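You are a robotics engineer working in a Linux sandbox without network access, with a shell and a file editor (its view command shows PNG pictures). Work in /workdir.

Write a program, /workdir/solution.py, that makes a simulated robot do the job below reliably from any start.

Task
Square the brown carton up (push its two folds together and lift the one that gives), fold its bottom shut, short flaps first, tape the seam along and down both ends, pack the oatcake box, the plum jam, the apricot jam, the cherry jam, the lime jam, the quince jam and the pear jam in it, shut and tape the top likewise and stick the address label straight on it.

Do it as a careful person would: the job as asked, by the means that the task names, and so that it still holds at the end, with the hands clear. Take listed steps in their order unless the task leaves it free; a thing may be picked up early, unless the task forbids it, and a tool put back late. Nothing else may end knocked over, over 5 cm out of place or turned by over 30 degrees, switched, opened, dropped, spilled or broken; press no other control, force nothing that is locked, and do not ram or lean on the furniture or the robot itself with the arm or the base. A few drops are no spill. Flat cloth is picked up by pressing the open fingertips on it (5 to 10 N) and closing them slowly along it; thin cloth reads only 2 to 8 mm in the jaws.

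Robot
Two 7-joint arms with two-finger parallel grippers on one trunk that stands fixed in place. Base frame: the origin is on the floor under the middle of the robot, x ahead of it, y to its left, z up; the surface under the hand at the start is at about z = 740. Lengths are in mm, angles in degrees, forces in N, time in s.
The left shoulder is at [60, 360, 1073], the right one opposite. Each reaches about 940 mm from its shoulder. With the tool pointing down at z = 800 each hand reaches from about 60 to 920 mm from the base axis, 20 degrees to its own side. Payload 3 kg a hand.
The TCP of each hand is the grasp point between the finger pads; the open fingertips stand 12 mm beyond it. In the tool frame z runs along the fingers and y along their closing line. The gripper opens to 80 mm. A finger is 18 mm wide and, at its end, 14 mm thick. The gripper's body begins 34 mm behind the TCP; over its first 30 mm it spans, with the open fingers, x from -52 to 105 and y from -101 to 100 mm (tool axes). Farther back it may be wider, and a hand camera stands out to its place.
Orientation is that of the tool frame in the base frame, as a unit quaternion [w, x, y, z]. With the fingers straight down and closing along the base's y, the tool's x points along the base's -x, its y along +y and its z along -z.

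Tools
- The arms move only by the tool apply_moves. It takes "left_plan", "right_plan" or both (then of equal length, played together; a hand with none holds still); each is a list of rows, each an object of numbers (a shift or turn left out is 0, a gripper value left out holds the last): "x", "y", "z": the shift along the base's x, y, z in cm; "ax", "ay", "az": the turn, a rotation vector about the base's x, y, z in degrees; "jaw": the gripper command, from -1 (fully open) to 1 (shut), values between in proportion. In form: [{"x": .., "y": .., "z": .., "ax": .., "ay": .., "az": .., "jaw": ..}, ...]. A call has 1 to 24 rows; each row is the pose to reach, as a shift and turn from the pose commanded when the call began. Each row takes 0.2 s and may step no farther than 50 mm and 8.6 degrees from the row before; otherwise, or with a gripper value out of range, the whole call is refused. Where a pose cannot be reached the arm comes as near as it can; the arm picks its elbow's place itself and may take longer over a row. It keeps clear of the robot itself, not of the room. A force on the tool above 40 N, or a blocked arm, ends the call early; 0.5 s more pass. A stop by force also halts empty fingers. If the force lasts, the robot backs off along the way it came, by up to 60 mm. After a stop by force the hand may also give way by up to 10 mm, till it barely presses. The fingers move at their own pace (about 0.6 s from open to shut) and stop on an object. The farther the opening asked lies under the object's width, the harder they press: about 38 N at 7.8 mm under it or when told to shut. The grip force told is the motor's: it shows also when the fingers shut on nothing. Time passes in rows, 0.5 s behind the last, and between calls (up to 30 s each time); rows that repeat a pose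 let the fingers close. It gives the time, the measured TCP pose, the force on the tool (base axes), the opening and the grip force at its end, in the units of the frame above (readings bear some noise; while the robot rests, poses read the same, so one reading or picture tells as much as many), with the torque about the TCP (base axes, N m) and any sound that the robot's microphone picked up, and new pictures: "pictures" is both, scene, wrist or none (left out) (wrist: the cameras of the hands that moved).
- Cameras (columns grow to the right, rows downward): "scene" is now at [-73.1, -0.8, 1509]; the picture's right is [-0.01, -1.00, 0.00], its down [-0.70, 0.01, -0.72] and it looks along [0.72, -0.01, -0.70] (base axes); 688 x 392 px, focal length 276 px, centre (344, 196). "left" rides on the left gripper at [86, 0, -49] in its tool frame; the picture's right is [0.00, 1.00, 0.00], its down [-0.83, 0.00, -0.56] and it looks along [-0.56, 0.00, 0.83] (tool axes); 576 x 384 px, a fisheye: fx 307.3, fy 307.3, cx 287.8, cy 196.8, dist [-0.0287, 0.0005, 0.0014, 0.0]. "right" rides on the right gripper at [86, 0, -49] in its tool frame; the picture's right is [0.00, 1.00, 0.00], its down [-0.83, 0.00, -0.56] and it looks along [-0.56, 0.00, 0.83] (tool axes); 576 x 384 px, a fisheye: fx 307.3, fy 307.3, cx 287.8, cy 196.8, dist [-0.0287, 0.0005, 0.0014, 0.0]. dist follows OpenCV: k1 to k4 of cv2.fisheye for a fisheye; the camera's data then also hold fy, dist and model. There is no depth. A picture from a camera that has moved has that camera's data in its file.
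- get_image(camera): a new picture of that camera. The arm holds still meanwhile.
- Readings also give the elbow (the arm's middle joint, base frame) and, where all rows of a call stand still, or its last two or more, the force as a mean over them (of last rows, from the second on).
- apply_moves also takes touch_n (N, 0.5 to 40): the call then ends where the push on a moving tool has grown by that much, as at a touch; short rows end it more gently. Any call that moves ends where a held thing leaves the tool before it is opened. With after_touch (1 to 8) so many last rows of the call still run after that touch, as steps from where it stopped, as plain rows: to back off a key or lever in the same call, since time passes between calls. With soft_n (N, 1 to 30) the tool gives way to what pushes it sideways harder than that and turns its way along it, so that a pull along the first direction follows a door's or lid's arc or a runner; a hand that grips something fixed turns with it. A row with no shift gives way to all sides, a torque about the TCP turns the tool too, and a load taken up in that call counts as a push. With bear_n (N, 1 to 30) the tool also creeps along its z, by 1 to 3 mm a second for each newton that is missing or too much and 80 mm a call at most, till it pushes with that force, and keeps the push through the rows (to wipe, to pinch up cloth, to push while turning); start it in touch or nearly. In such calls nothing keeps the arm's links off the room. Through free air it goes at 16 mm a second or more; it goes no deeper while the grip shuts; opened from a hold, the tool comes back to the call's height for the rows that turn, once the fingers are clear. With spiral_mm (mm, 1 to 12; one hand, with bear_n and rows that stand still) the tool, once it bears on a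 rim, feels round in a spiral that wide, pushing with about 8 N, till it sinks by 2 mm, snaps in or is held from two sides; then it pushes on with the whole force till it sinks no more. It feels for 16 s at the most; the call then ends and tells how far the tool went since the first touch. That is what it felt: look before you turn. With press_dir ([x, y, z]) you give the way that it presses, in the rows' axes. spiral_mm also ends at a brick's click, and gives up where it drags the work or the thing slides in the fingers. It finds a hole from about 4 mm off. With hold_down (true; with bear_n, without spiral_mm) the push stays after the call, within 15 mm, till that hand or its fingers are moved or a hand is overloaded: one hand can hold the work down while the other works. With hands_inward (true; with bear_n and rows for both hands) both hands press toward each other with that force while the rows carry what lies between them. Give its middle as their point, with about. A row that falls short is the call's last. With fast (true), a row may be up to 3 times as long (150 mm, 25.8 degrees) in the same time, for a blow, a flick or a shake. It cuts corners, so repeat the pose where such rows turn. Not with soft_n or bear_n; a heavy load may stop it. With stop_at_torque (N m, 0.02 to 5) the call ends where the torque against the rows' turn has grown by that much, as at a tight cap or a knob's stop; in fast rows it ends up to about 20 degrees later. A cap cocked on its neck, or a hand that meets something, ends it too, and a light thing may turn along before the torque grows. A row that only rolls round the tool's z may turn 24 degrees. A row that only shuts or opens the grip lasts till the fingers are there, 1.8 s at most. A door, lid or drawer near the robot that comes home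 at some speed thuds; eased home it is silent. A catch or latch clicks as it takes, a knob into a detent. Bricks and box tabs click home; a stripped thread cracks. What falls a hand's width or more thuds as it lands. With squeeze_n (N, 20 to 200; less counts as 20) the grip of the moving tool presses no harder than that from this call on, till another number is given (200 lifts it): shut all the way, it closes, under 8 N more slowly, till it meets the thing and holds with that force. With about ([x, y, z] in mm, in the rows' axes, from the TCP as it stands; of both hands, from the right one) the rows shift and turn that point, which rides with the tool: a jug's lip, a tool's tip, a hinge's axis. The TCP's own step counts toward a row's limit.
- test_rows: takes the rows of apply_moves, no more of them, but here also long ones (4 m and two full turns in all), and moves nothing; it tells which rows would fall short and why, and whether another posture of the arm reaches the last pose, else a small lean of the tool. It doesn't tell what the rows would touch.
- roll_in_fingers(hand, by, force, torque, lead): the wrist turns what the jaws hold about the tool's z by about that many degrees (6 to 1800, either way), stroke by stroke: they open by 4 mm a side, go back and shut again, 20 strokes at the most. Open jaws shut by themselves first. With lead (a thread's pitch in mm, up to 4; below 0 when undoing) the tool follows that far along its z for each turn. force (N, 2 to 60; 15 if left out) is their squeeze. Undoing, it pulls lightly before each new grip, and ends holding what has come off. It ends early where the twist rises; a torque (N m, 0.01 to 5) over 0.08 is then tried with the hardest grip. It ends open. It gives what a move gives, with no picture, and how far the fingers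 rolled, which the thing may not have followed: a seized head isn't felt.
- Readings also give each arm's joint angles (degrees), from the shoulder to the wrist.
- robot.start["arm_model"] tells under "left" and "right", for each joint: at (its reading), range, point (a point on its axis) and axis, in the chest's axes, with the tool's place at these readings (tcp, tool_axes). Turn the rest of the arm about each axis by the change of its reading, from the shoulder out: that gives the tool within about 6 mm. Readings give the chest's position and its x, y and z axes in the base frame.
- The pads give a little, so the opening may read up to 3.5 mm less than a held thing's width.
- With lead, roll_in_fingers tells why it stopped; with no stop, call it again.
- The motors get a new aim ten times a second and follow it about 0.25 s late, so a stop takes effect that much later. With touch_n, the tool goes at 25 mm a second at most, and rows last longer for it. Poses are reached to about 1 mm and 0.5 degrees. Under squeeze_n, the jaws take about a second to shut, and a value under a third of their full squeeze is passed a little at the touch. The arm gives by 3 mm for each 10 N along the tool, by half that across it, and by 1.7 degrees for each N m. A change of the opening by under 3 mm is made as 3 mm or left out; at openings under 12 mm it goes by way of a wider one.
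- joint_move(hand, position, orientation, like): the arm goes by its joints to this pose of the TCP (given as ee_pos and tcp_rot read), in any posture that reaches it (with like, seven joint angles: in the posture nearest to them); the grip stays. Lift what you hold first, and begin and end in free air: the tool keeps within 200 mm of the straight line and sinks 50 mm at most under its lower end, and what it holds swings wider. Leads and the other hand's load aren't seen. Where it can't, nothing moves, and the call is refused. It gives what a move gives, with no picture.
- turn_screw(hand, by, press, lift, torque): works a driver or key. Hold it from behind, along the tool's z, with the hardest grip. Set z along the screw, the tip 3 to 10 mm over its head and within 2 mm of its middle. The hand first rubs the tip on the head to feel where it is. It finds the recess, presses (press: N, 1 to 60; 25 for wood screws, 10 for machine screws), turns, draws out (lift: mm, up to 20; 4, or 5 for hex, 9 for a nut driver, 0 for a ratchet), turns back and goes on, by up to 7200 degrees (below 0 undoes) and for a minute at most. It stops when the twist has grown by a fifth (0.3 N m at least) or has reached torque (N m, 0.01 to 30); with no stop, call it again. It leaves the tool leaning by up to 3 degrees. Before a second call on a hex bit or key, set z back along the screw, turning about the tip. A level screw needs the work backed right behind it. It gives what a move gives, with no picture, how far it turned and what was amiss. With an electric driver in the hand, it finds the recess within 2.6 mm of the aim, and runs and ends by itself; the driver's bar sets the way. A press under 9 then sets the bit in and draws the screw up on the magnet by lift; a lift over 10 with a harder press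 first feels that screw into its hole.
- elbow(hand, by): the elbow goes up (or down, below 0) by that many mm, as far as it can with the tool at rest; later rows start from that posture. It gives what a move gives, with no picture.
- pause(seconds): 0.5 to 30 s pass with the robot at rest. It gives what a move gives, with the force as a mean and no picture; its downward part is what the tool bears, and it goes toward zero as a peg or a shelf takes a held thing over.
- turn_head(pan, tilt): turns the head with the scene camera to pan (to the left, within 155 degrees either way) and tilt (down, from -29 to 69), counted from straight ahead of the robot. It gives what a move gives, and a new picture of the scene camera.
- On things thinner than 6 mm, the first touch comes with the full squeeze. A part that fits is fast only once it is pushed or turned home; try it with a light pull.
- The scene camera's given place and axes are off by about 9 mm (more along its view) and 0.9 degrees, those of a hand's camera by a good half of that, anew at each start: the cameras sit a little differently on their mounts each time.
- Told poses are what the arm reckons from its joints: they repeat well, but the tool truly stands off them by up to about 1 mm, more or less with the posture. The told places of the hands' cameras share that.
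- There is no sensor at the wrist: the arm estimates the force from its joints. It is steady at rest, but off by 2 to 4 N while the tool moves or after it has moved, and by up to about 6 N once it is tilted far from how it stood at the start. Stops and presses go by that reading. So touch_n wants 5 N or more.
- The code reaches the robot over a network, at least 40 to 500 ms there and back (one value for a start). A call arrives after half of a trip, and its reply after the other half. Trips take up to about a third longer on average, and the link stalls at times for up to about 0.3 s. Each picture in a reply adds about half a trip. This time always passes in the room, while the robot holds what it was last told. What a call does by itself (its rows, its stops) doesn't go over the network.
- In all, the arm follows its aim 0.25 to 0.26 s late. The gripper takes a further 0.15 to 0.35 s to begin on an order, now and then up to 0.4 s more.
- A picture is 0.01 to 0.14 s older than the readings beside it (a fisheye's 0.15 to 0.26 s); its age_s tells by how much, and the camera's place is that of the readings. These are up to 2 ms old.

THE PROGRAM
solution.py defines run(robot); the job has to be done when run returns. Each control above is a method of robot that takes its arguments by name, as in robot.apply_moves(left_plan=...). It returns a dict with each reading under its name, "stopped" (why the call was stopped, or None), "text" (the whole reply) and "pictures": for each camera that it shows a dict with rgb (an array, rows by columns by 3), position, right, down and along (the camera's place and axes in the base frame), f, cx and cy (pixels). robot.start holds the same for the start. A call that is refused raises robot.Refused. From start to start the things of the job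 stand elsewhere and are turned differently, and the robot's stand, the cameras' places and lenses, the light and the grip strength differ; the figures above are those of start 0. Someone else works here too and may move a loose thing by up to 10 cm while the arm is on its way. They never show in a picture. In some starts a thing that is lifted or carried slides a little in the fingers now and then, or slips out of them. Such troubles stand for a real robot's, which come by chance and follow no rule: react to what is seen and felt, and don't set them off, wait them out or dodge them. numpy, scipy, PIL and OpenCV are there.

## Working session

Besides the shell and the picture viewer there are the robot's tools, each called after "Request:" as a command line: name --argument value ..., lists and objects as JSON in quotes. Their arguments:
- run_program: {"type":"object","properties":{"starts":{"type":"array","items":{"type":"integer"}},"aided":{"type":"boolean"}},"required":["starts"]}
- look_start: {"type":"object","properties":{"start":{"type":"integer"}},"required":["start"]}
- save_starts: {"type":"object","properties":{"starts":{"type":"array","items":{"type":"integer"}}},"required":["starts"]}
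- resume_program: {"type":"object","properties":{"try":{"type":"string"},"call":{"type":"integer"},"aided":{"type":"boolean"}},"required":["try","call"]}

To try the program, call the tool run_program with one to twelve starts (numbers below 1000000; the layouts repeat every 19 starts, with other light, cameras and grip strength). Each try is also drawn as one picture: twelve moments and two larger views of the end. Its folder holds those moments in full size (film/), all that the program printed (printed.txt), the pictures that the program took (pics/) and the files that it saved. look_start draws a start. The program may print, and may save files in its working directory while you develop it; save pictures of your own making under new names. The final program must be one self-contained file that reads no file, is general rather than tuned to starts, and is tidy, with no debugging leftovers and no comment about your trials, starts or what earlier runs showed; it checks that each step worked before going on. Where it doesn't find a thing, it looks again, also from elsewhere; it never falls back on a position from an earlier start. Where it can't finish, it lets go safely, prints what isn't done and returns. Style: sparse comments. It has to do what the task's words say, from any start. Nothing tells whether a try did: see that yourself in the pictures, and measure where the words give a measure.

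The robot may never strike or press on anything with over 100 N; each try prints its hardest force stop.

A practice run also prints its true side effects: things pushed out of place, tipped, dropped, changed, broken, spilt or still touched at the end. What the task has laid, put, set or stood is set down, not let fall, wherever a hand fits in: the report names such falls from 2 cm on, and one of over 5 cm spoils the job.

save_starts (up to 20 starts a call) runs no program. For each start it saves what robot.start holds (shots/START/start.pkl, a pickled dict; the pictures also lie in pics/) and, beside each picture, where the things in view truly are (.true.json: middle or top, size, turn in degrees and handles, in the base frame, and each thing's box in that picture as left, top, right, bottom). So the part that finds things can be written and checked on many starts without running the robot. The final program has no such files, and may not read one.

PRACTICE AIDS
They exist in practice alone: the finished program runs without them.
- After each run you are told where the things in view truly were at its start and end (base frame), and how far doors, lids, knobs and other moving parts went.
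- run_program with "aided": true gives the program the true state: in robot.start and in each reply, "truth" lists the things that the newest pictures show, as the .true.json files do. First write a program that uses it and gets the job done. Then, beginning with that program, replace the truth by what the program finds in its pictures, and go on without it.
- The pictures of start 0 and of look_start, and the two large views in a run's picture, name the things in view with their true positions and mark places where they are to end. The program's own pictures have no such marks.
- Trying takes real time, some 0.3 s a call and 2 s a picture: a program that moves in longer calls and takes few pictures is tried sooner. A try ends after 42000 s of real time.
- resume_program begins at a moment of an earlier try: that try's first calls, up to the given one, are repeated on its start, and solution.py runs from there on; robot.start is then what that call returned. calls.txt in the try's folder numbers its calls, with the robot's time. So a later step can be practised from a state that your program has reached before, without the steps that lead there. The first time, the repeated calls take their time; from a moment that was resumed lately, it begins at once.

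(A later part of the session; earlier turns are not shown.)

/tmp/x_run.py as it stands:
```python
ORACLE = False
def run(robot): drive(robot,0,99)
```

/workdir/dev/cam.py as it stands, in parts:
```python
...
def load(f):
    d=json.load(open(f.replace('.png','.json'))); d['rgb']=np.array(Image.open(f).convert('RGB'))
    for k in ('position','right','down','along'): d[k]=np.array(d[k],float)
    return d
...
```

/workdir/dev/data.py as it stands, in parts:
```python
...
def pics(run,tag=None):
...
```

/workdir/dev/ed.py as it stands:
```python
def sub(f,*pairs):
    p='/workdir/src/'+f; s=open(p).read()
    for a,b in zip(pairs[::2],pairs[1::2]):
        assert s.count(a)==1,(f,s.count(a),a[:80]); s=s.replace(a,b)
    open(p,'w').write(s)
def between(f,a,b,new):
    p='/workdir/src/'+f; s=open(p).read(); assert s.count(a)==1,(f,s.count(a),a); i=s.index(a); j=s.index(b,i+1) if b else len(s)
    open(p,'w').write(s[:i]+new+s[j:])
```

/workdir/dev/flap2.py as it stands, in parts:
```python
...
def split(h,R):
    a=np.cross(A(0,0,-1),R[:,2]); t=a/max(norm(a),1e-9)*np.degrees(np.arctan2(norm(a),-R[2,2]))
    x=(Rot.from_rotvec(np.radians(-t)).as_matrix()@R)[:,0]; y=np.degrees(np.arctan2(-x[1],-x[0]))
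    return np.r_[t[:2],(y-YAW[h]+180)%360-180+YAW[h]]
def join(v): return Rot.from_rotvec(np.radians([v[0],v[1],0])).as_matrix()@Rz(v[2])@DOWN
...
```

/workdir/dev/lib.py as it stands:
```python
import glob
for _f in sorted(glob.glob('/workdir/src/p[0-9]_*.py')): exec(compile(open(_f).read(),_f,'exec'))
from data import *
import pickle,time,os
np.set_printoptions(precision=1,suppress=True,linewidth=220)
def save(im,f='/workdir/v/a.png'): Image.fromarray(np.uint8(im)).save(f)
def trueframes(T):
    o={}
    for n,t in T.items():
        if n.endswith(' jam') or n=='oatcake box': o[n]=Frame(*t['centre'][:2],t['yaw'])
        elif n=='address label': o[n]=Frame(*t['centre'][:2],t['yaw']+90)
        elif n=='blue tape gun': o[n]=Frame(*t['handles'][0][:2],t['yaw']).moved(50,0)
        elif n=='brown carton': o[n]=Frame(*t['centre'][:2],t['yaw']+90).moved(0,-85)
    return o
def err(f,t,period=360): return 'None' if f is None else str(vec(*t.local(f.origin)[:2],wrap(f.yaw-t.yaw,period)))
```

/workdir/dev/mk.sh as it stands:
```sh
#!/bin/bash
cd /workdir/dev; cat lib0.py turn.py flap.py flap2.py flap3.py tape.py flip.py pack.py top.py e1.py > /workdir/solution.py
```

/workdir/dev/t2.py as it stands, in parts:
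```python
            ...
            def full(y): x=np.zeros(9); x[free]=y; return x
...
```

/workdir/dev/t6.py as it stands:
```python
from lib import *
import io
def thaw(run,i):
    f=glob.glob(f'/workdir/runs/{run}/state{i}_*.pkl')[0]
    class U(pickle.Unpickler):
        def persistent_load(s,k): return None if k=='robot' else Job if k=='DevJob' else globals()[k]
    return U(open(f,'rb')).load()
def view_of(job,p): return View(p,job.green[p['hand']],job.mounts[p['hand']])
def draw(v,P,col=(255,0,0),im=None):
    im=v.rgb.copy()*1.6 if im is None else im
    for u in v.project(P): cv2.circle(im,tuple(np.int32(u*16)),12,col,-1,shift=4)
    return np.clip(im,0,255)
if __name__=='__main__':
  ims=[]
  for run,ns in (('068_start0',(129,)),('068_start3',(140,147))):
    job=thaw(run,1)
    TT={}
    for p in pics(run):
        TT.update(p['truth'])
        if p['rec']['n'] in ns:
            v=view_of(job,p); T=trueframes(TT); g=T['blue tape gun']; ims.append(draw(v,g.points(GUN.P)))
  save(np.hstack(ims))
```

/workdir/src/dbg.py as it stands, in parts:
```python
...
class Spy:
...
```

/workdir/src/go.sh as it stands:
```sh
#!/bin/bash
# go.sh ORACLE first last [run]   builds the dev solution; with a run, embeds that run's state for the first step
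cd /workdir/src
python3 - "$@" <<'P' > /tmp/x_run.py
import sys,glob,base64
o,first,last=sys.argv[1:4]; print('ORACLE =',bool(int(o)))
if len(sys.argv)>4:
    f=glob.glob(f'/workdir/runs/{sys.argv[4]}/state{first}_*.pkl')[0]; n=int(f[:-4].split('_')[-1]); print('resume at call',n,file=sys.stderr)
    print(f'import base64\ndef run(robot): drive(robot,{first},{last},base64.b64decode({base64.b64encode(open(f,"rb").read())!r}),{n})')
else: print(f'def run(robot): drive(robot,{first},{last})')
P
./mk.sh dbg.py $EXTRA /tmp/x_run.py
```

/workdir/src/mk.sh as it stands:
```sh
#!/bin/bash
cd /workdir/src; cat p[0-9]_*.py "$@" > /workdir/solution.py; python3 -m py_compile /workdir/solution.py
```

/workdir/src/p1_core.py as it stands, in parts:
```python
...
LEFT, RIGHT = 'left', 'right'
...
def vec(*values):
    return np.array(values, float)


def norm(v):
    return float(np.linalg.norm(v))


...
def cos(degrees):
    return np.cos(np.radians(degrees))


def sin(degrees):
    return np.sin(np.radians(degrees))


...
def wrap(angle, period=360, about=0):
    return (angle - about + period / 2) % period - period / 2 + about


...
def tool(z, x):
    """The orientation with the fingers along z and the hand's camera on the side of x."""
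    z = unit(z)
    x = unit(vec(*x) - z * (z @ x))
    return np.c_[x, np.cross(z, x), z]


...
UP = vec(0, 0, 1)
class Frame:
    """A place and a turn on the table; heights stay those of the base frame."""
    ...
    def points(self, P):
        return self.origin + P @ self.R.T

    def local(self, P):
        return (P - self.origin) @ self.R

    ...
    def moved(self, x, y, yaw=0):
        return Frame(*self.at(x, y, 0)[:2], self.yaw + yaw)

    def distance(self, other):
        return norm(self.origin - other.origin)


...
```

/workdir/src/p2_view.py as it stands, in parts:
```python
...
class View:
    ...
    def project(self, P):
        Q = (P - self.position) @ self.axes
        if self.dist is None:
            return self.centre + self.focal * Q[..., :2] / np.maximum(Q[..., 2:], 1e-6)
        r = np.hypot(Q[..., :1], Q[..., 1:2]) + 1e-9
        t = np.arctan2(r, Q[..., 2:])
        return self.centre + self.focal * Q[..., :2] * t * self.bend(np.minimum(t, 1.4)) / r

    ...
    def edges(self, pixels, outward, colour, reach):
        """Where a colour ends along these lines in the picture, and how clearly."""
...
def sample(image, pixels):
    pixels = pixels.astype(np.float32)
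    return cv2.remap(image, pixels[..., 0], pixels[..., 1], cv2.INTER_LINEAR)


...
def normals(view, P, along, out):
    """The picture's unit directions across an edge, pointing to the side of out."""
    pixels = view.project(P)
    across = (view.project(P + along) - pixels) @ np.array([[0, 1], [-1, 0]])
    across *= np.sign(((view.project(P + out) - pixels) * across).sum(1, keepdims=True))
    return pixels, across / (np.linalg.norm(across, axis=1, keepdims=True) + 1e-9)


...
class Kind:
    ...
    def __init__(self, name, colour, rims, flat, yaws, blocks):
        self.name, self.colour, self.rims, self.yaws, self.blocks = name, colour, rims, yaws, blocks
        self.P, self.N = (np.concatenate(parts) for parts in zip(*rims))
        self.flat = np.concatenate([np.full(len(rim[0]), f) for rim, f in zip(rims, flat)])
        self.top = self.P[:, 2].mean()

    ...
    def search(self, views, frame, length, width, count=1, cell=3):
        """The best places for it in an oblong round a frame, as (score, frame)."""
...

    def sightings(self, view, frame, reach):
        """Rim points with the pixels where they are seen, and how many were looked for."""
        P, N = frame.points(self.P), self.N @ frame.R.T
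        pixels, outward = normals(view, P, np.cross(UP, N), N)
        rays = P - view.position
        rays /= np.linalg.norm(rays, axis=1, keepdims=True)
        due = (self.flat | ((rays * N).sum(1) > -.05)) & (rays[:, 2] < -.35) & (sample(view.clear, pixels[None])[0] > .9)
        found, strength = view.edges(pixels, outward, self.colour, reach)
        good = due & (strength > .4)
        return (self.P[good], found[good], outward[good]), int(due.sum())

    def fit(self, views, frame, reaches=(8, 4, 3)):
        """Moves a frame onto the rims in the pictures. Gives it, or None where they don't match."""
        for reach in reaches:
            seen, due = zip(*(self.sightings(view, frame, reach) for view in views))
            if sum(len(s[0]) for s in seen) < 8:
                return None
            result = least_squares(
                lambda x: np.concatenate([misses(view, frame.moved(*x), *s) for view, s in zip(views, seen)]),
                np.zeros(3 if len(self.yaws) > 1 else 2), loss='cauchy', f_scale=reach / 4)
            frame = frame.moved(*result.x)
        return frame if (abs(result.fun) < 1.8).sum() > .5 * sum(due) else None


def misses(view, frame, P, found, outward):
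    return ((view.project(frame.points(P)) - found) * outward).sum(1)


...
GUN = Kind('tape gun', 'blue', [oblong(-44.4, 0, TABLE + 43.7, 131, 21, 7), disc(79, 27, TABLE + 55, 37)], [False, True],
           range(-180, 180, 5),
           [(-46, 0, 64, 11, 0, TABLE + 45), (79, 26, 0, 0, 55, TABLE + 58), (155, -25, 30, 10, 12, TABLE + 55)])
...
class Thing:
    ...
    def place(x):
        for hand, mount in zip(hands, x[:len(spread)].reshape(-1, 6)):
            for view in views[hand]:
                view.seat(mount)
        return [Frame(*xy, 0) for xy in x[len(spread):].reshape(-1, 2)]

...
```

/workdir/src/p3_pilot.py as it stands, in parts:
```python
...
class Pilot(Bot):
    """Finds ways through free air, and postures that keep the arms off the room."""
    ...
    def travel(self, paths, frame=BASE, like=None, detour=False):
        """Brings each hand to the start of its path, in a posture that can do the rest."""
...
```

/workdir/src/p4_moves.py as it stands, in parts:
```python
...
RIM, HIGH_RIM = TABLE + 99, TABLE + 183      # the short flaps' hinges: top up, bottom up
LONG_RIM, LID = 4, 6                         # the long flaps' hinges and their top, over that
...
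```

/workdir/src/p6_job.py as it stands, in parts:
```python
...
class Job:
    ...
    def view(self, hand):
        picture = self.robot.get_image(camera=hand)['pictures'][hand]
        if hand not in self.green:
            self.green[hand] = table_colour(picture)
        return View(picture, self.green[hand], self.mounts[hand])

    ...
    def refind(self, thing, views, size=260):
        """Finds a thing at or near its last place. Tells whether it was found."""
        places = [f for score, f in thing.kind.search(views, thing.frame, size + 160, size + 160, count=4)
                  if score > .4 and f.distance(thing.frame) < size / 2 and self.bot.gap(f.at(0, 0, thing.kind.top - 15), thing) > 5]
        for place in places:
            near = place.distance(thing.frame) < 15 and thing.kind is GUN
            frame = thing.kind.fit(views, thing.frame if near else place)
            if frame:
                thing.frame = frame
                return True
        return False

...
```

View /workdir/v/a.png

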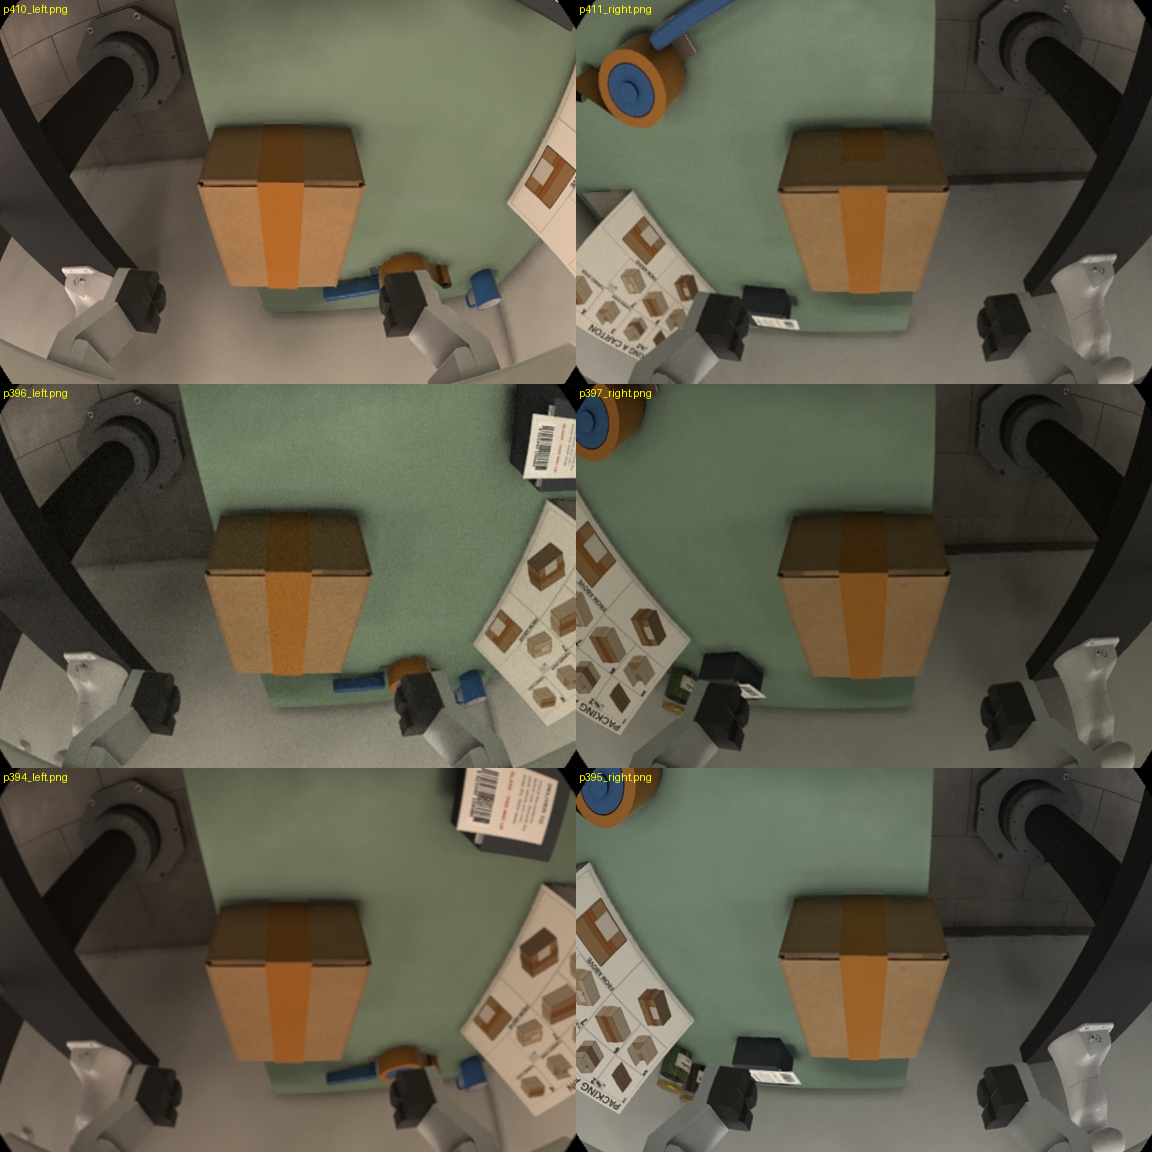

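```bash
cd /workdir/dev; cat > t17.py <<'E'
import json,glob,re,sys,numpy as np
from scipy.spatial.transform import Rotation as Ro
for f in sorted(glob.glob(f'/workdir/runs/{sys.argv[1]}*/log.jsonl')):
    line=[];last=None
    for l in open(f):
        r=json.loads(l); w=r.get('where','')
        if r['call']=='apply_moves' and 'run_tape' in w and 'get_ready' not in w and 'return_gun' not in w:
            m=re.search(r'heard: ([a-z, ]+)',r['note']); s=''.join(x[0].upper() if x[0]=='s' else x[0] for x in m[1].replace(' ','').split(',')) if m else ''
            p=r['right_ee_pos']; F=r['right_contact_force']
            if last is None or np.linalg.norm(np.subtract(p,last))>.5 or s:
                line.append(f"{'P' if 'press' in w else ''}({F[1]:.0f},{F[2]:.0f},{r['right_wrist_torque'][0]:.1f}){s}")
            last=p; n=r['n']
        elif line and r['call']!='say': print(f.split('/')[-2],n,' '.join(line)); line=[]; last=None
E
python3 t17.py 07[12]
```

```text
071_start0 190 (-2,-5,-0.2) (-6,-5,-0.7) (-3,3,0.2)rr (-3,3,0.1)rrr (-4,12,-1.3)rr (-2,-1,-0.4)rrr (4,-3,0.7)rr (-2,-5,0.1) (-1,-5,-0.0)S
071_start0 228 (-3,-5,-0.2) (-8,-3,-0.9) (-4,1,0.2)rrr (-4,3,0.3)rrr (-4,10,-1.2)rr (-1,1,-0.7)rrr (5,-4,0.7)rr (-3,-4,-0.1)S (-2,-4,0.0)
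071_start13 199 (2,-1,0.3) (-2,-2,-0.2) (-0,-2,0.5)r P(0,-2,0.5) P(1,-2,0.6) P(1,2,0.7) (-1,1,0.6)rrr (-1,9,-0.5)rr (2,1,0.3)rrr (2,-1,0.9) (2,-1,0.6)S (2,-2,0.6) (2,-3,0.6)
071_start13 236 (2,-2,0.5) (-2,-1,-0.1) (-0,4,0.7)r (-0,7,0.7)rrr (0,8,-0.5)rr (1,1,0.1)rrr (6,-2,1.1)rr (2,-2,0.6) (0,-4,0.6) (1,-2,0.6)S
071_start3 190 (-4,-3,0.1) (-10,-2,-0.4) (-5,-4,0.1)rr P(-6,1,0.3)r P(-6,3,0.4) (-7,4,0.5)rrr
072_start0 165 (-3,-4,0.0) (-8,-5,-1.1) (-4,-5,-0.4)rr (-4,1,0.1)r P(-4,3,0.1) (-5,4,0.1)rr (-5,14,-0.9)r (-3,6,-1.2)rr (-2,1,-0.6)rr (3,-4,0.5)rr (-3,-4,0.1)S (-2,-5,0.1) (-2,-6,0.0)
072_start0 386 (-2,-3,-0.1) (-8,-3,-1.1)r (-4,-4,-0.3)Srr (-4,2,0.1)r (-3,3,0.3)rr (-5,13,-0.9)r (-3,6,-1.3)rr (-3,-0,-0.5)rr (6,-3,0.8)rrSr (-2,-4,0.2)rS (-1,-4,0.1)
072_start11 191 (1,-7,0.5) (-5,-7,-0.8) (1,-9,-0.1)rr (-2,-0,0.4)r (-2,1,0.5)rrr (-2,10,-0.6)r (1,2,-0.8)rr (-0,-3,-0.2)rr (0,-2,-0.2) (6,-6,0.8)rr (2,-6,0.4) (3,-6,0.3)S
072_start13 170 (2,-2,0.4) (-4,-0,-0.2) (2,-3,0.3)r (-1,5,0.9)r (0,5,0.8)rr (2,4,0.8) (0,13,-0.3)r (1,6,-0.2)rr (1,2,0.2)r (4,1,0.1)r (5,-2,1.0)rr (1,-2,0.7)S (2,-2,0.6) (3,-2,0.6)
072_start13 401 (2,-2,0.5) (-4,-2,-0.3)r (1,-4,0.3)Sr (0,3,0.6)Sr (-1,5,0.7)rrr (-1,12,-0.3)r (1,6,-0.3)rr (1,1,0.0)r (1,1,-0.0)r (7,0,1.2)rrSr (0,-2,0.5) (1,-2,0.7) (3,-1,0.5)S
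072_start13 443 (3,-2,0.4) (-3,-1,-0.3) (1,-2,0.4) (1,-1,0.5) (-0,7,0.7) (-1,13,-0.4) (1,7,-0.3) (0,3,-0.1) (1,5,-0.1) (7,-0,1.2) (1,-2,0.6) (3,-2,0.6)
072_start3 168 (-6,-5,0.1) (-12,-2,-1.0) (-7,-4,-0.1)rr (-6,-0,0.2) P(-6,3,0.4)r (-6,2,0.4)rrr (-7,15,-0.7)r (-7,6,-1.1)rr (-6,1,-0.4)rr (-5,0,-0.3) (-1,-4,0.7)rr (-6,-3,0.3)S (-5,-4,0.3) (-5,-4,0.2)
072_start3 388 (-4,-2,0.1) (-12,-3,-1.1)r (-6,-2,-0.2)Srr (-6,-1,0.1) P(-6,2,0.3)r (-7,6,0.5)rrr (-8,17,-0.7)r (-7,8,-1.2)rr (-6,2,-0.4)rr (0,-2,0.9)rrSr (-5,-5,0.3)rS (-3,-3,0.1)
```

```bash
cd /workdir/dev; cat > t18.py <<'E'
from t6 import *
import sys,re
for run in sorted(glob.glob(f'/workdir/runs/{sys.argv[1]}*')):
    run=run.split('/')[-1]; st=sorted(glob.glob(f'/workdir/runs/{run}/state*.pkl')); job=thaw(run,int(st[0].split('state')[1].split('_')[0]))
    PP={p['rec']['n']:p for p in pics(run)}
    for l in open(f'/workdir/runs/{run}/log.jsonl'):
        r=json.loads(l); t=r.get('text','')
        if r['call']=='say' and t.startswith('CARTON') and '[90, 90, 90, 90] got' in t and r['tag'].startswith('taping'):
            f=Frame(*eval(re.search(r'got (\(.*?\))',t)[1])); top=(HIGH_RIM if 'bottom' in t else RIM)+LID; o=[]
            for n,side in ((r['n']-1,1),(r['n'],-1)):
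                v=view_of(job,PP[n]); zs=np.arange(2,104,2)
                P=f.points(np.array([[(x,side*124,top-z) for x in (-10,0,10,-50,-42,42,50)] for z in zs])); b=sample(v.colours[...,1],v.project(P))
                d=np.median(b[:,3:],1)-np.median(b[:,:3],1); o.append(''.join('#' if x>.1 else '.' for x in d)+' %.2f'%np.median(d[d>.1]))
            print(run,r['n'],t.split()[1][:3],*o)
E
python3 t18.py 07[12]; python3 - <<'E'
from PIL import Image
im=Image.open('/workdir/runs/072_start13/p411_right.png').crop((0,180,180,384)).rotate(215,expand=True,resample=Image.BICUBIC); im.resize((im.width*3,im.height*3),Image.LANCZOS).save('/workdir/v/a.png')
E
ls /workdir/v | head -40
```

```text
071_start0 200 bot ##############################..................... 0.59 ##########......................................... 0.57
071_start0 237 bot #############################...................... 0.57 ##############################..................... 0.50
071_start13 208 bot ................................................... nan ##########......................................... 0.51
071_start13 245 bot #############################...................... 0.56 #########.......................................... 0.53
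072_start0 175 bot ##############################..................... 0.59 ##############################..................... 0.51
072_start0 395 top ################################################### 0.39 ################################################### 0.38
072_start11 213 bot ##############################..................... 0.62 ##############################..................... 0.54
072_start13 180 bot ############################....................... 0.54 ###############################.................... 0.47
072_start13 411 top ################################################### 0.38 ..................################################# 0.40
072_start13 453 top ################################################### 0.37 .................################################## 0.39
072_start3 178 bot ##############################..................... 0.54 #############################...................... 0.58
072_start3 397 top ################################################### 0.38 ################################################### 0.42
a.png
numpy/_core/fromnumeric.py:3860: RuntimeWarning: Mean of empty slice.
  return _methods._mean(a, axis=axis, dtype=dtype,
numpy/_core/_methods.py:144: RuntimeWarning: invalid value encountered in divide
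  ret = ret.dtype.type(ret / rcount)
```

```bash
cd /workdir/dev; cat > t19.py <<'E'
from t6 import *
# rectify the instruction card from the best views
job=thaw('072_start13',1); ims=[]
for p in pics('072_start13'):
    if p['rec']['n'] in (11,12,14,15):
        v=view_of(job,p); ys,zs=np.arange(330,-200,-.8),np.arange(1080,730,-.8); Y,Z=np.meshgrid(ys,zs)
        ims.append(sample(v.rgb,v.project(np.dstack([1130+(Z-740)*.25,Y,Z])))*1.2)
save(np.clip(np.vstack([np.hstack(ims[:2]),np.hstack(ims[2:])]),0,255))
E
python3 t19.py
```

```text
(no output)
```

View /workdir/v/a.png

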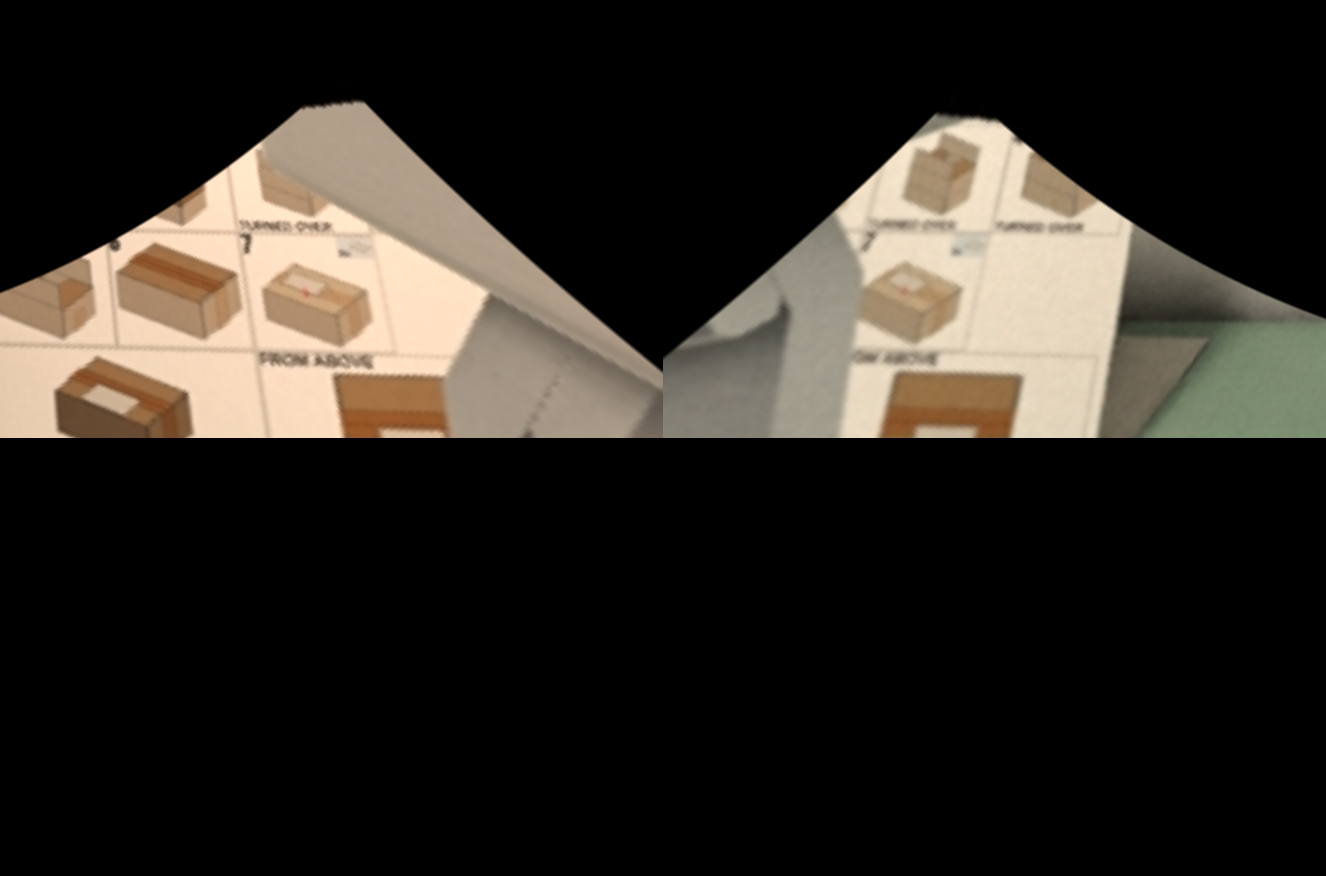

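```bash
cd /workdir/src; cat > x_card.py <<'E'
def drive(robot,*a):
    r=Spy(robot); b=Pilot(r); b.table=Frame(525,-15,0)
    for p,pitch in (((880,0,930),-100),((960,0,880),-110)):
        b.travel({LEFT:[(vec(*p),tool((cos(180+pitch-60),0,sin(180+pitch-60)),(0,0,1)),80)]}); r.get_image(camera=LEFT)
E
python3 - <<'E'
s=open('/workdir/src/x_card.py').read().replace("tool((cos(180+pitch-60),0,sin(180+pitch-60)),(0,0,1))","tool((cos(15),0,sin(15)),(0,0,1))").replace("((880,0,930),-100),((960,0,880),-110)","((860,30,880),0),((940,30,840),0)")
open('/workdir/src/x_card.py','w').write(s)
E
EXTRA=x_card.py ./go.sh 0 0 0
```

```text
(no output)
```

Request:
run_program --starts '[0]'

```text
start 0: the program crashed; ended at 17 s after 6 calls; force stops 0; side effects: none; picture: runs/073_start0/film.png
truly, at the start (base frame, mm): oatcake box middle [719.0, 250.0, 770.0], turned 57.0 degrees; brown carton inside top [675.0, 70.0, 828.0], turned -90.0 degrees; plum jam middle [765.0, 368.0, 772.0], turned 77.0 degrees; apricot jam middle [563.0, 234.0, 772.0], turned 22.0 degrees; cherry jam middle [625.0, 432.0, 772.0], turned -41.0 degrees; lime jam middle [599.0, -341.0, 772.0], turned 100.0 degrees; quince jam middle [593.0, -466.0, 772.0], turned -20.0 degrees; pear jam middle [690.0, -287.0, 772.0], turned -75.0 degrees; address label middle [845.0, 295.0, 815.0], turned -90.0 degrees; brown carton back bottom flap middle [626.0, -100.0, 752.0], turned to 0.0 degrees (shut 90.0, open 0.0); brown carton back wall middle [720.0, -100.0, 752.0], turned to 178.0 degrees (shut 90.0, open 0.0); brown carton back top flap middle [814.0, -100.0, 752.0], turned to 0.0 degrees (shut 90.0, open 0.0); blue tape gun middle [834.0, -371.0, 769.0], turned 10.0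 degrees; brown carton left bottom flap middle [630.0, 105.0, 749.0], turned to 0.0 degrees (shut 90.0, open 0.0); brown carton left wall middle [720.0, 105.0, 749.0], turned to 2.0 degrees (shut 90.0, open 0.0); brown carton front bottom flap middle [626.0, 70.0, 742.0], turned to 0.0 degrees (shut 90.0, open 0.0)
truly, at the end (base frame, mm): oatcake box middle [719.0, 250.0, 770.0], turned 57.0 degrees; brown carton inside top [675.0, 70.0, 828.0], turned -90.0 degrees; plum jam middle [765.0, 368.0, 772.0], turned 77.0 degrees; apricot jam middle [563.0, 234.0, 772.0], turned 22.0 degrees; cherry jam middle [625.0, 432.0, 772.0], turned -41.0 degrees; lime jam middle [599.0, -341.0, 772.0], turned 100.0 degrees; quince jam middle [593.0, -466.0, 772.0], turned -20.0 degrees; pear jam middle [690.0, -287.0, 772.0], turned -75.0 degrees; address label middle [845.0, 295.0, 815.0], turned -90.0 degrees; brown carton back bottom flap middle [626.0, -100.0, 752.0], turned to 0.0 degrees (shut 90.0, open 0.0); brown carton back wall middle [720.0, -100.0, 752.0], turned to 178.0 degrees (shut 90.0, open 0.0); brown carton left bottom flap middle [630.0, 105.0, 749.0], turned to 0.0 degrees (shut 90.0, open 0.0); brown carton back top flap middle [814.0, -100.0, 752.0], turned to 0.0 degrees (shut 90.0, open 0.0); blue tape gun middle [834.0, -371.0, 769.0], turned 10.0 degrees; brown carton front bottom flap middle [626.0, 70.0, 742.0], turned to 0.0 degrees (shut 90.0, open 0.0); brown carton left wall middle [720.0, 105.0, 749.0], turned to 2.0 degrees (shut 90.0, open 0.0)
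truly, parts that move: brown carton back bottom flap turns from 90 (shut) to 0 (open) degrees: 0 at the start, 0 to 0 on the way, 0 at the end; brown carton back wall turns from 90 (shut) to 0 (open) degrees: 178 at the start, 178 to 178 on the way, 178 at the end; brown carton back top flap turns from 90 (shut) to 0 (open) degrees: 0 at the start, 0 to 0 on the way, 0 at the end; brown carton left bottom flap turns from 90 (shut) to 0 (open) degrees: 0 at the start, 0 to 0 on the way, 0 at the end; brown carton left wall turns from 90 (shut) to 0 (open) degrees: 2 at the start, 2 to 2 on the way, 2 at the end; brown carton front bottom flap turns from 90 (shut) to 0 (open) degrees: 0 at the start, 0 to 0 on the way, 0 at the end; brown carton left top flap turns from 90 (shut) to 0 (open) degrees: 0 at the start, 0 to 0 on the way, 0 at the end; brown carton front top flap turns from 90 (shut) to 0 (open) degrees: 0 at the start, 0 to 0 on the way, 0 at the end
Traceback (most recent call last):
  File "solution.py", line 1783, in run
    def run(robot): drive(robot,0,0)
                    ~~~~~^^^^^^^^^^^
  File "solution.py", line 1781, in drive
    b.travel({LEFT:[(vec(*p),tool((cos(15),0,sin(15)),(0,0,1)),80)]}); r.get_image(camera=LEFT)
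    ~~~~~~~~^^^^^^^^^^^^^^^^^^^^^^^^^^^^^^^^^^^^^^^^^^^^^^^^^^^^^^^^^
  File "solution.py", line 736, in travel
    require(way.margin > min(0, self.margin(h, self.joints(h)[None])[0]) - 5, 'no safe way for the arm')
    ~~~~~~~^^^^^^^^^^^^^^^^^^^^^^^^^^^^^^^^^^^^^^^^^^^^^^^^^^^^^^^^^^^^^^^^^^^^^^^^^^^^^^^^^^^^^^^^^^^^^
  File "solution.py", line 30, in require
    raise Trouble(complaint)
<run_path>.Trouble: no safe way for the arm
```

```bash
cd /workdir; ls runs/073_start0/*.png; python3 - <<'E'
from PIL import Image
import glob
im=Image.open(glob.glob('/workdir/runs/073_start0/p0*.png')[0]); im.resize((im.width*2,im.height*2),Image.LANCZOS).save('/workdir/v/a.png')
E
```

```text
runs/073_start0/film.png
runs/073_start0/p003_left.png
```

View /workdir/v/a.png

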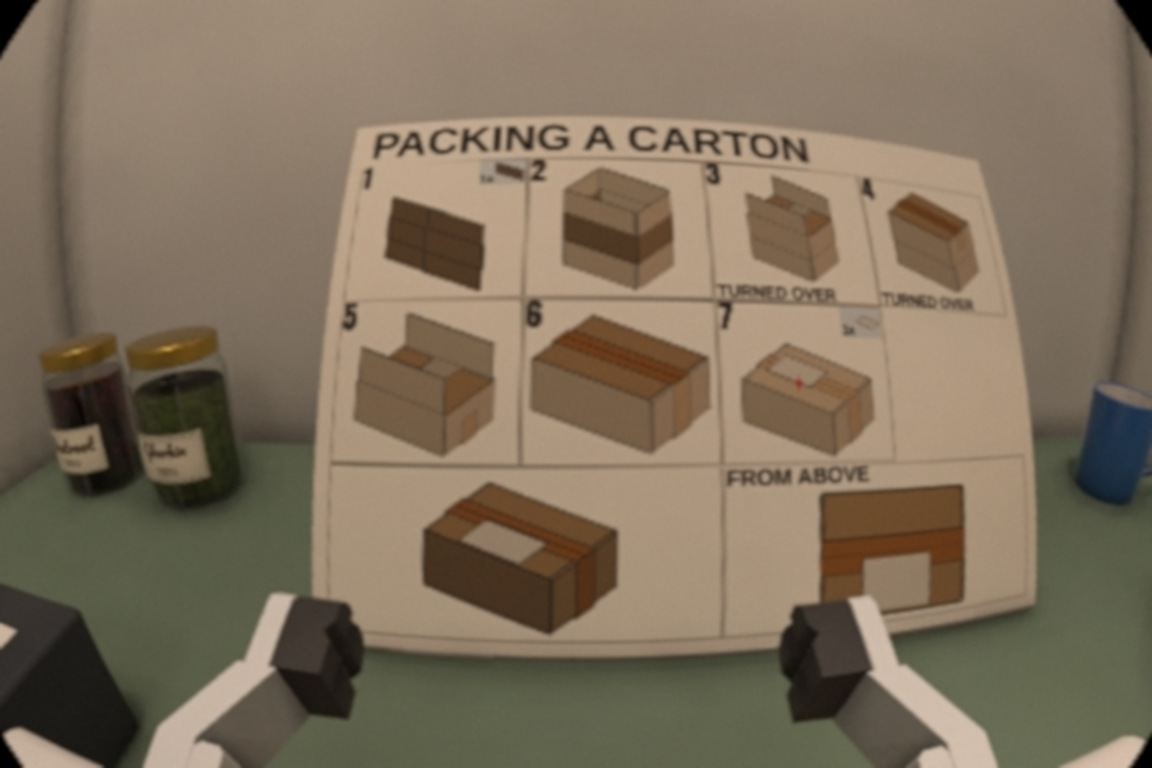

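```bash
cd /workdir/dev; python3 - <<'E'
import json,glob
for f in sorted(glob.glob('/workdir/runs/072*/log.jsonl')):
    print(f,sorted({round(json.loads(l).get('right_finger_force',0)) for l in open(f) if 'run_tape' in l})[-3:])
E
grep -ho '"name": "[^"]*goal[^}]*' ../shots/0/pics/*.true.json | head -3; python3 -c "
import json;d=json.load(open('/workdir/shots/0/pics/000_scene.true.json'));print(d.keys());print([t for t in d['things'] if 'label' in t['name']])"
cat > t19.py <<'E'
from t6 import *
ims=[]
for run,ns in (('072_start3',(132,136)),('072_start11',(443,448))):
    job=thaw(run,1); TT={}
    for p in pics(run):
        TT.update(p['truth'])
        if p['rec']['n'] in ns:
            v=view_of(job,p); g=trueframes(TT)['blue tape gun']; ims.append(draw(v,g.points(GUN.P)))
save(np.vstack([np.hstack(ims[:2]),np.hstack(ims[2:])]))
E
python3 t19.py; python3 lg.py 072_start11 440 448 | cut -c1-200
```

```text
/workdir/runs/072_start0/log.jsonl [37, 38, 39]
/workdir/runs/072_start11/log.jsonl [32, 33, 34]
/workdir/runs/072_start13/log.jsonl [25, 26, 27]
/workdir/runs/072_start3/log.jsonl [0, 43, 44]
dict_keys(['time_s', 'things'])
[{'name': 'address label', 'centre': [845.0, 295.0, 815.0], 'size': [76.0, 114.0, 0.0], 'yaw': -90.0, 'tilt': 0, 'foot_top_z': [814.0, 816.0], 'box': [262, 153, 285, 170]}]
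440 get_i tape:1549>inspect:1196>view:1132  
440 CARTON top 2 guess (672.0, -34.2, -4.0) [87, 87, 44, 44] got (672.8, -33.1, -3.6) [84, 86, 44, 44] 0.81 true (673.0, -33.5, -3.8) [87, 87, 43, 43] [89.9]
441 apply pick:1233>travel:743>play:237 l[689 216 1030]F[0 0 -2]w80 r[894 -332 815]F[-1 0 0]w56 
442 apply pick:1234>glide:747>play:237 l[689 215 1030]F[1 1 0]w80 r[894 -332 852]F[-1 -1 0]w56 
443 get_i errand:1396>pick:1235>view:1132  
443 REFIND tape gun False moved 0.0 err [ 2.1 -0.2 -0. ]
444 apply look_for:1185>travel:743>play:237 l[689 215 1030]F[0 0 -1]w80 r[760 -325 960]F[-1 1 -2]w80 
445 get_i pick:1236>look_for:1186>view:1132  
445 refind tape gun True moved 1.8 err [ 1.   1.2 -0.2]
446 apply pick:1233>travel:743>play:237 l[689 215 1030]F[0 1 -2]w80 r[893 -331 814]F[0 0 -1]w56 
447 apply pick:1234>glide:747>play:237 l[689 215 1030]F[2 1 -2]w80 r[893 -331 853]F[-1 -1 -2]w56 
448 get_i errand:1396>pick:1235>view:1132  
448 REFIND tape gun True moved 102.0 err [102.9   3.1   0.5]
448 FAIL <lambda>:1685>tape:1550>run_tape:1567>handle:1289>get_ready:1560>take_gun:1406>move_gun:1400>handle:1289>errand:1396>require:30 Trouble('the tape gun is out of reach')
```

View /workdir/v/a.png

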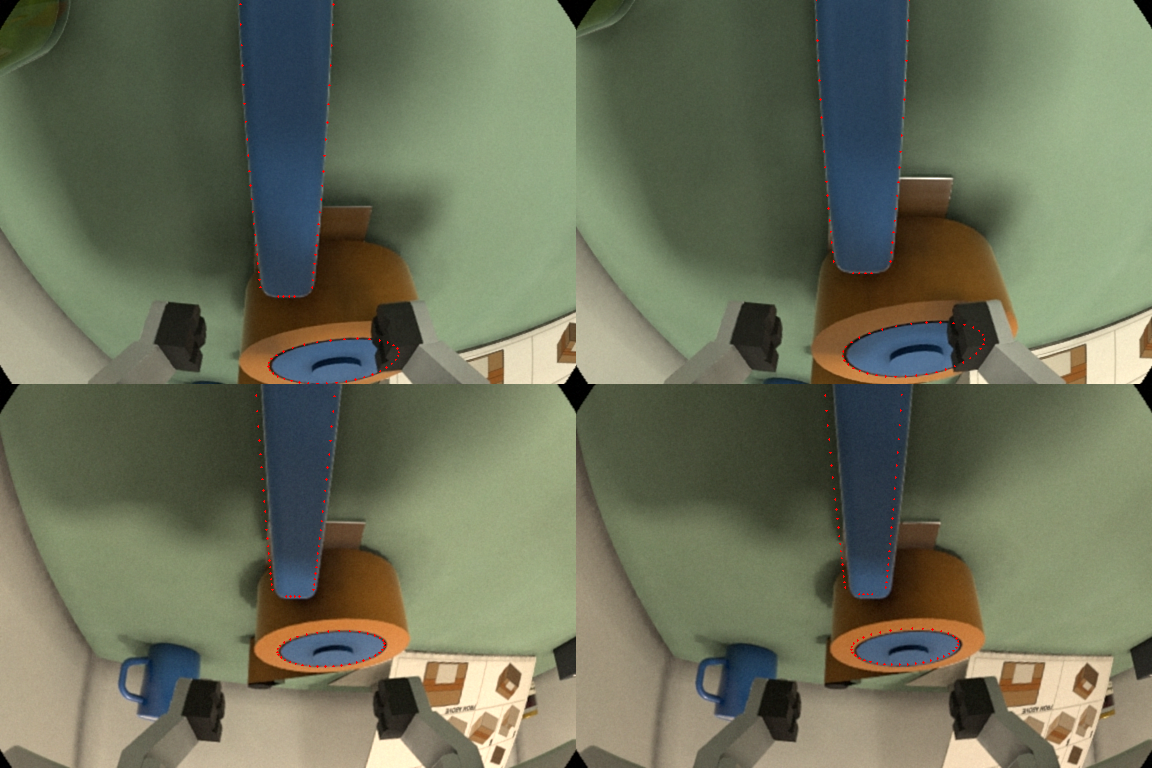

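```bash
cd /workdir/dev; cat > e.py <<'E'
from ed import *
between('p2_view.py','    def sightings(','def misses(','''    def sightings(self, view, frame, reach):
        """Rim points with the pixels where they are seen; which points these are, and which were looked for."""
        P, N = frame.points(self.P), self.N @ frame.R.T
        pixels, outward = normals(view, P, np.cross(UP, N), N)
        rays = P - view.position
        rays /= np.linalg.norm(rays, axis=1, keepdims=True)
        due = (self.flat | ((rays * N).sum(1) > -.05)) & (rays[:, 2] < -.3) & (sample(view.clear, pixels[None])[0] > .9)
        found, strength = view.edges(pixels, outward, self.colour, reach)
        good = due & (strength > .4)
        return (self.P[good], found[good], outward[good]), good, due

    def fit(self, views, frame, reaches=(10, 5, 3)):
        """Moves a frame onto the rims in the pictures. Gives it, or None unless each rim matches."""
        for reach in reaches:
            seen, good, due = zip(*(self.sightings(view, frame, reach) for view in views))
            if np.sum(good) < 8:
                return None
            result = least_squares(
                lambda x: np.concatenate([misses(view, frame.moved(*x), *s) for view, s in zip(views, seen)]),
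                np.zeros(3 if len(self.yaws) > 1 else 2), loss='cauchy', f_scale=reach / 4)
            frame = frame.moved(*result.x)
        on, near, wanted = self.rim[np.nonzero(good)[1]], abs(result.fun) < 2.2, self.rim[np.nonzero(due)[1]]
        return frame if all(near[on == k].sum() > max(4, (wanted == k).sum() / 2) for k in range(len(self.rims))) else None


''')
sub('p2_view.py',"        self.flat = np.concatenate([np.full(len(rim[0]), f) for rim, f in zip(rims, flat)])\n",
"        self.rim = np.concatenate([np.full(len(rim[0]), k) for k, rim in enumerate(rims)])\n        self.flat = np.array(flat)[self.rim]\n")
sub('p6_job.py','''        for place in places:
            near = place.distance(thing.frame) < 15 and thing.kind is GUN
            frame = thing.kind.fit(views, thing.frame if near else place)
''','''        for place in [thing.frame] * (thing.kind is GUN) + places:
            frame = thing.kind.fit(views, place)
''')
E
python3 e.py; cat > t20.py <<'E'
# close views of the gun: error of the fit from perturbed guesses
from t6 import *
rng=np.random.default_rng(0)
for run in sorted(glob.glob('/workdir/runs/07[12]_*')):
    run=run.split('/')[-1]; job=thaw(run,1); TT={}; o=[]
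    for p in pics(run):
        TT.update(p['truth']); w=p['rec']['where']
        if 'gun' in w and 'pick' in w and 'make_room' not in w:
            v=view_of(job,p); g=trueframes(TT)['blue tape gun']; E=[]; bad=0; far=0
            for k in range(8):
                f=GUN.fit([v],g.moved(*rng.uniform(-1,1,3)*(4,3,1)))
                if f: E.append([*g.local(f.origin)[:2],wrap(f.yaw-g.yaw)])
                else: bad+=1
            for d in (12,20,40,100,-12,-20,-60):
                f=GUN.fit([v],g.moved(d,0)); far+= f is not None and f.distance(g)>4
            o.append(f"{p['rec']['n']}:{np.mean(E,0) if E else None}~{np.ptp(E,axis=0).max() if E else 0:.1f} none{bad} wrong{far}")
    print(run,*o,sep='\n   ')
E
python3 t20.py
```

```text
071_start0
   167:[-1.3 -0.2  0.3]~0.0 none0 wrong0
   202:[-0.4  0.4  0.7]~0.0 none0 wrong0
071_start11
071_start13
   171:[4.9 0.9 0.2]~0.1 none0 wrong2
   210:[-1.2  0.7  0.8]~0.0 none0 wrong0
071_start3
   170:[1.  0.7 0.5]~0.0 none0 wrong0
072_start0
   137:[ 1.3 -0.1  0.2]~0.0 none0 wrong0
   359:[0.2 0.7 0.1]~0.0 none0 wrong0
072_start11
   151:[0.8 1.6 0.1]~0.1 none0 wrong0
   164:[0.5 2.4 0.2]~0.0 none0 wrong0
   200:[ 2.5  2.  -0.1]~0.0 none0 wrong0
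   443:[ 0.9  1.5 -0.1]~0.0 none0 wrong0
   445:[ 1.   1.2 -0.2]~0.0 none0 wrong0
   448:[4.1 2.7 0.1]~0.0 none0 wrong4
072_start13
   143:[-0.8  1.3  0.2]~0.0 none0 wrong0
   373:[0.9 1.2 0.6]~0.0 none0 wrong0
   415:[ 0.8 -0.7  0.1]~0.1 none0 wrong0
072_start3
   132:[0.5 0.5 0.6]~0.0 none0 wrong0
   136:[0.1 0.5 0.7]~0.0 none0 wrong0
   140:[0.6 0.4 0.6]~0.0 none0 wrong0
   358:[ 1.6 -0.5  0. ]~0.0 none0 wrong0
```

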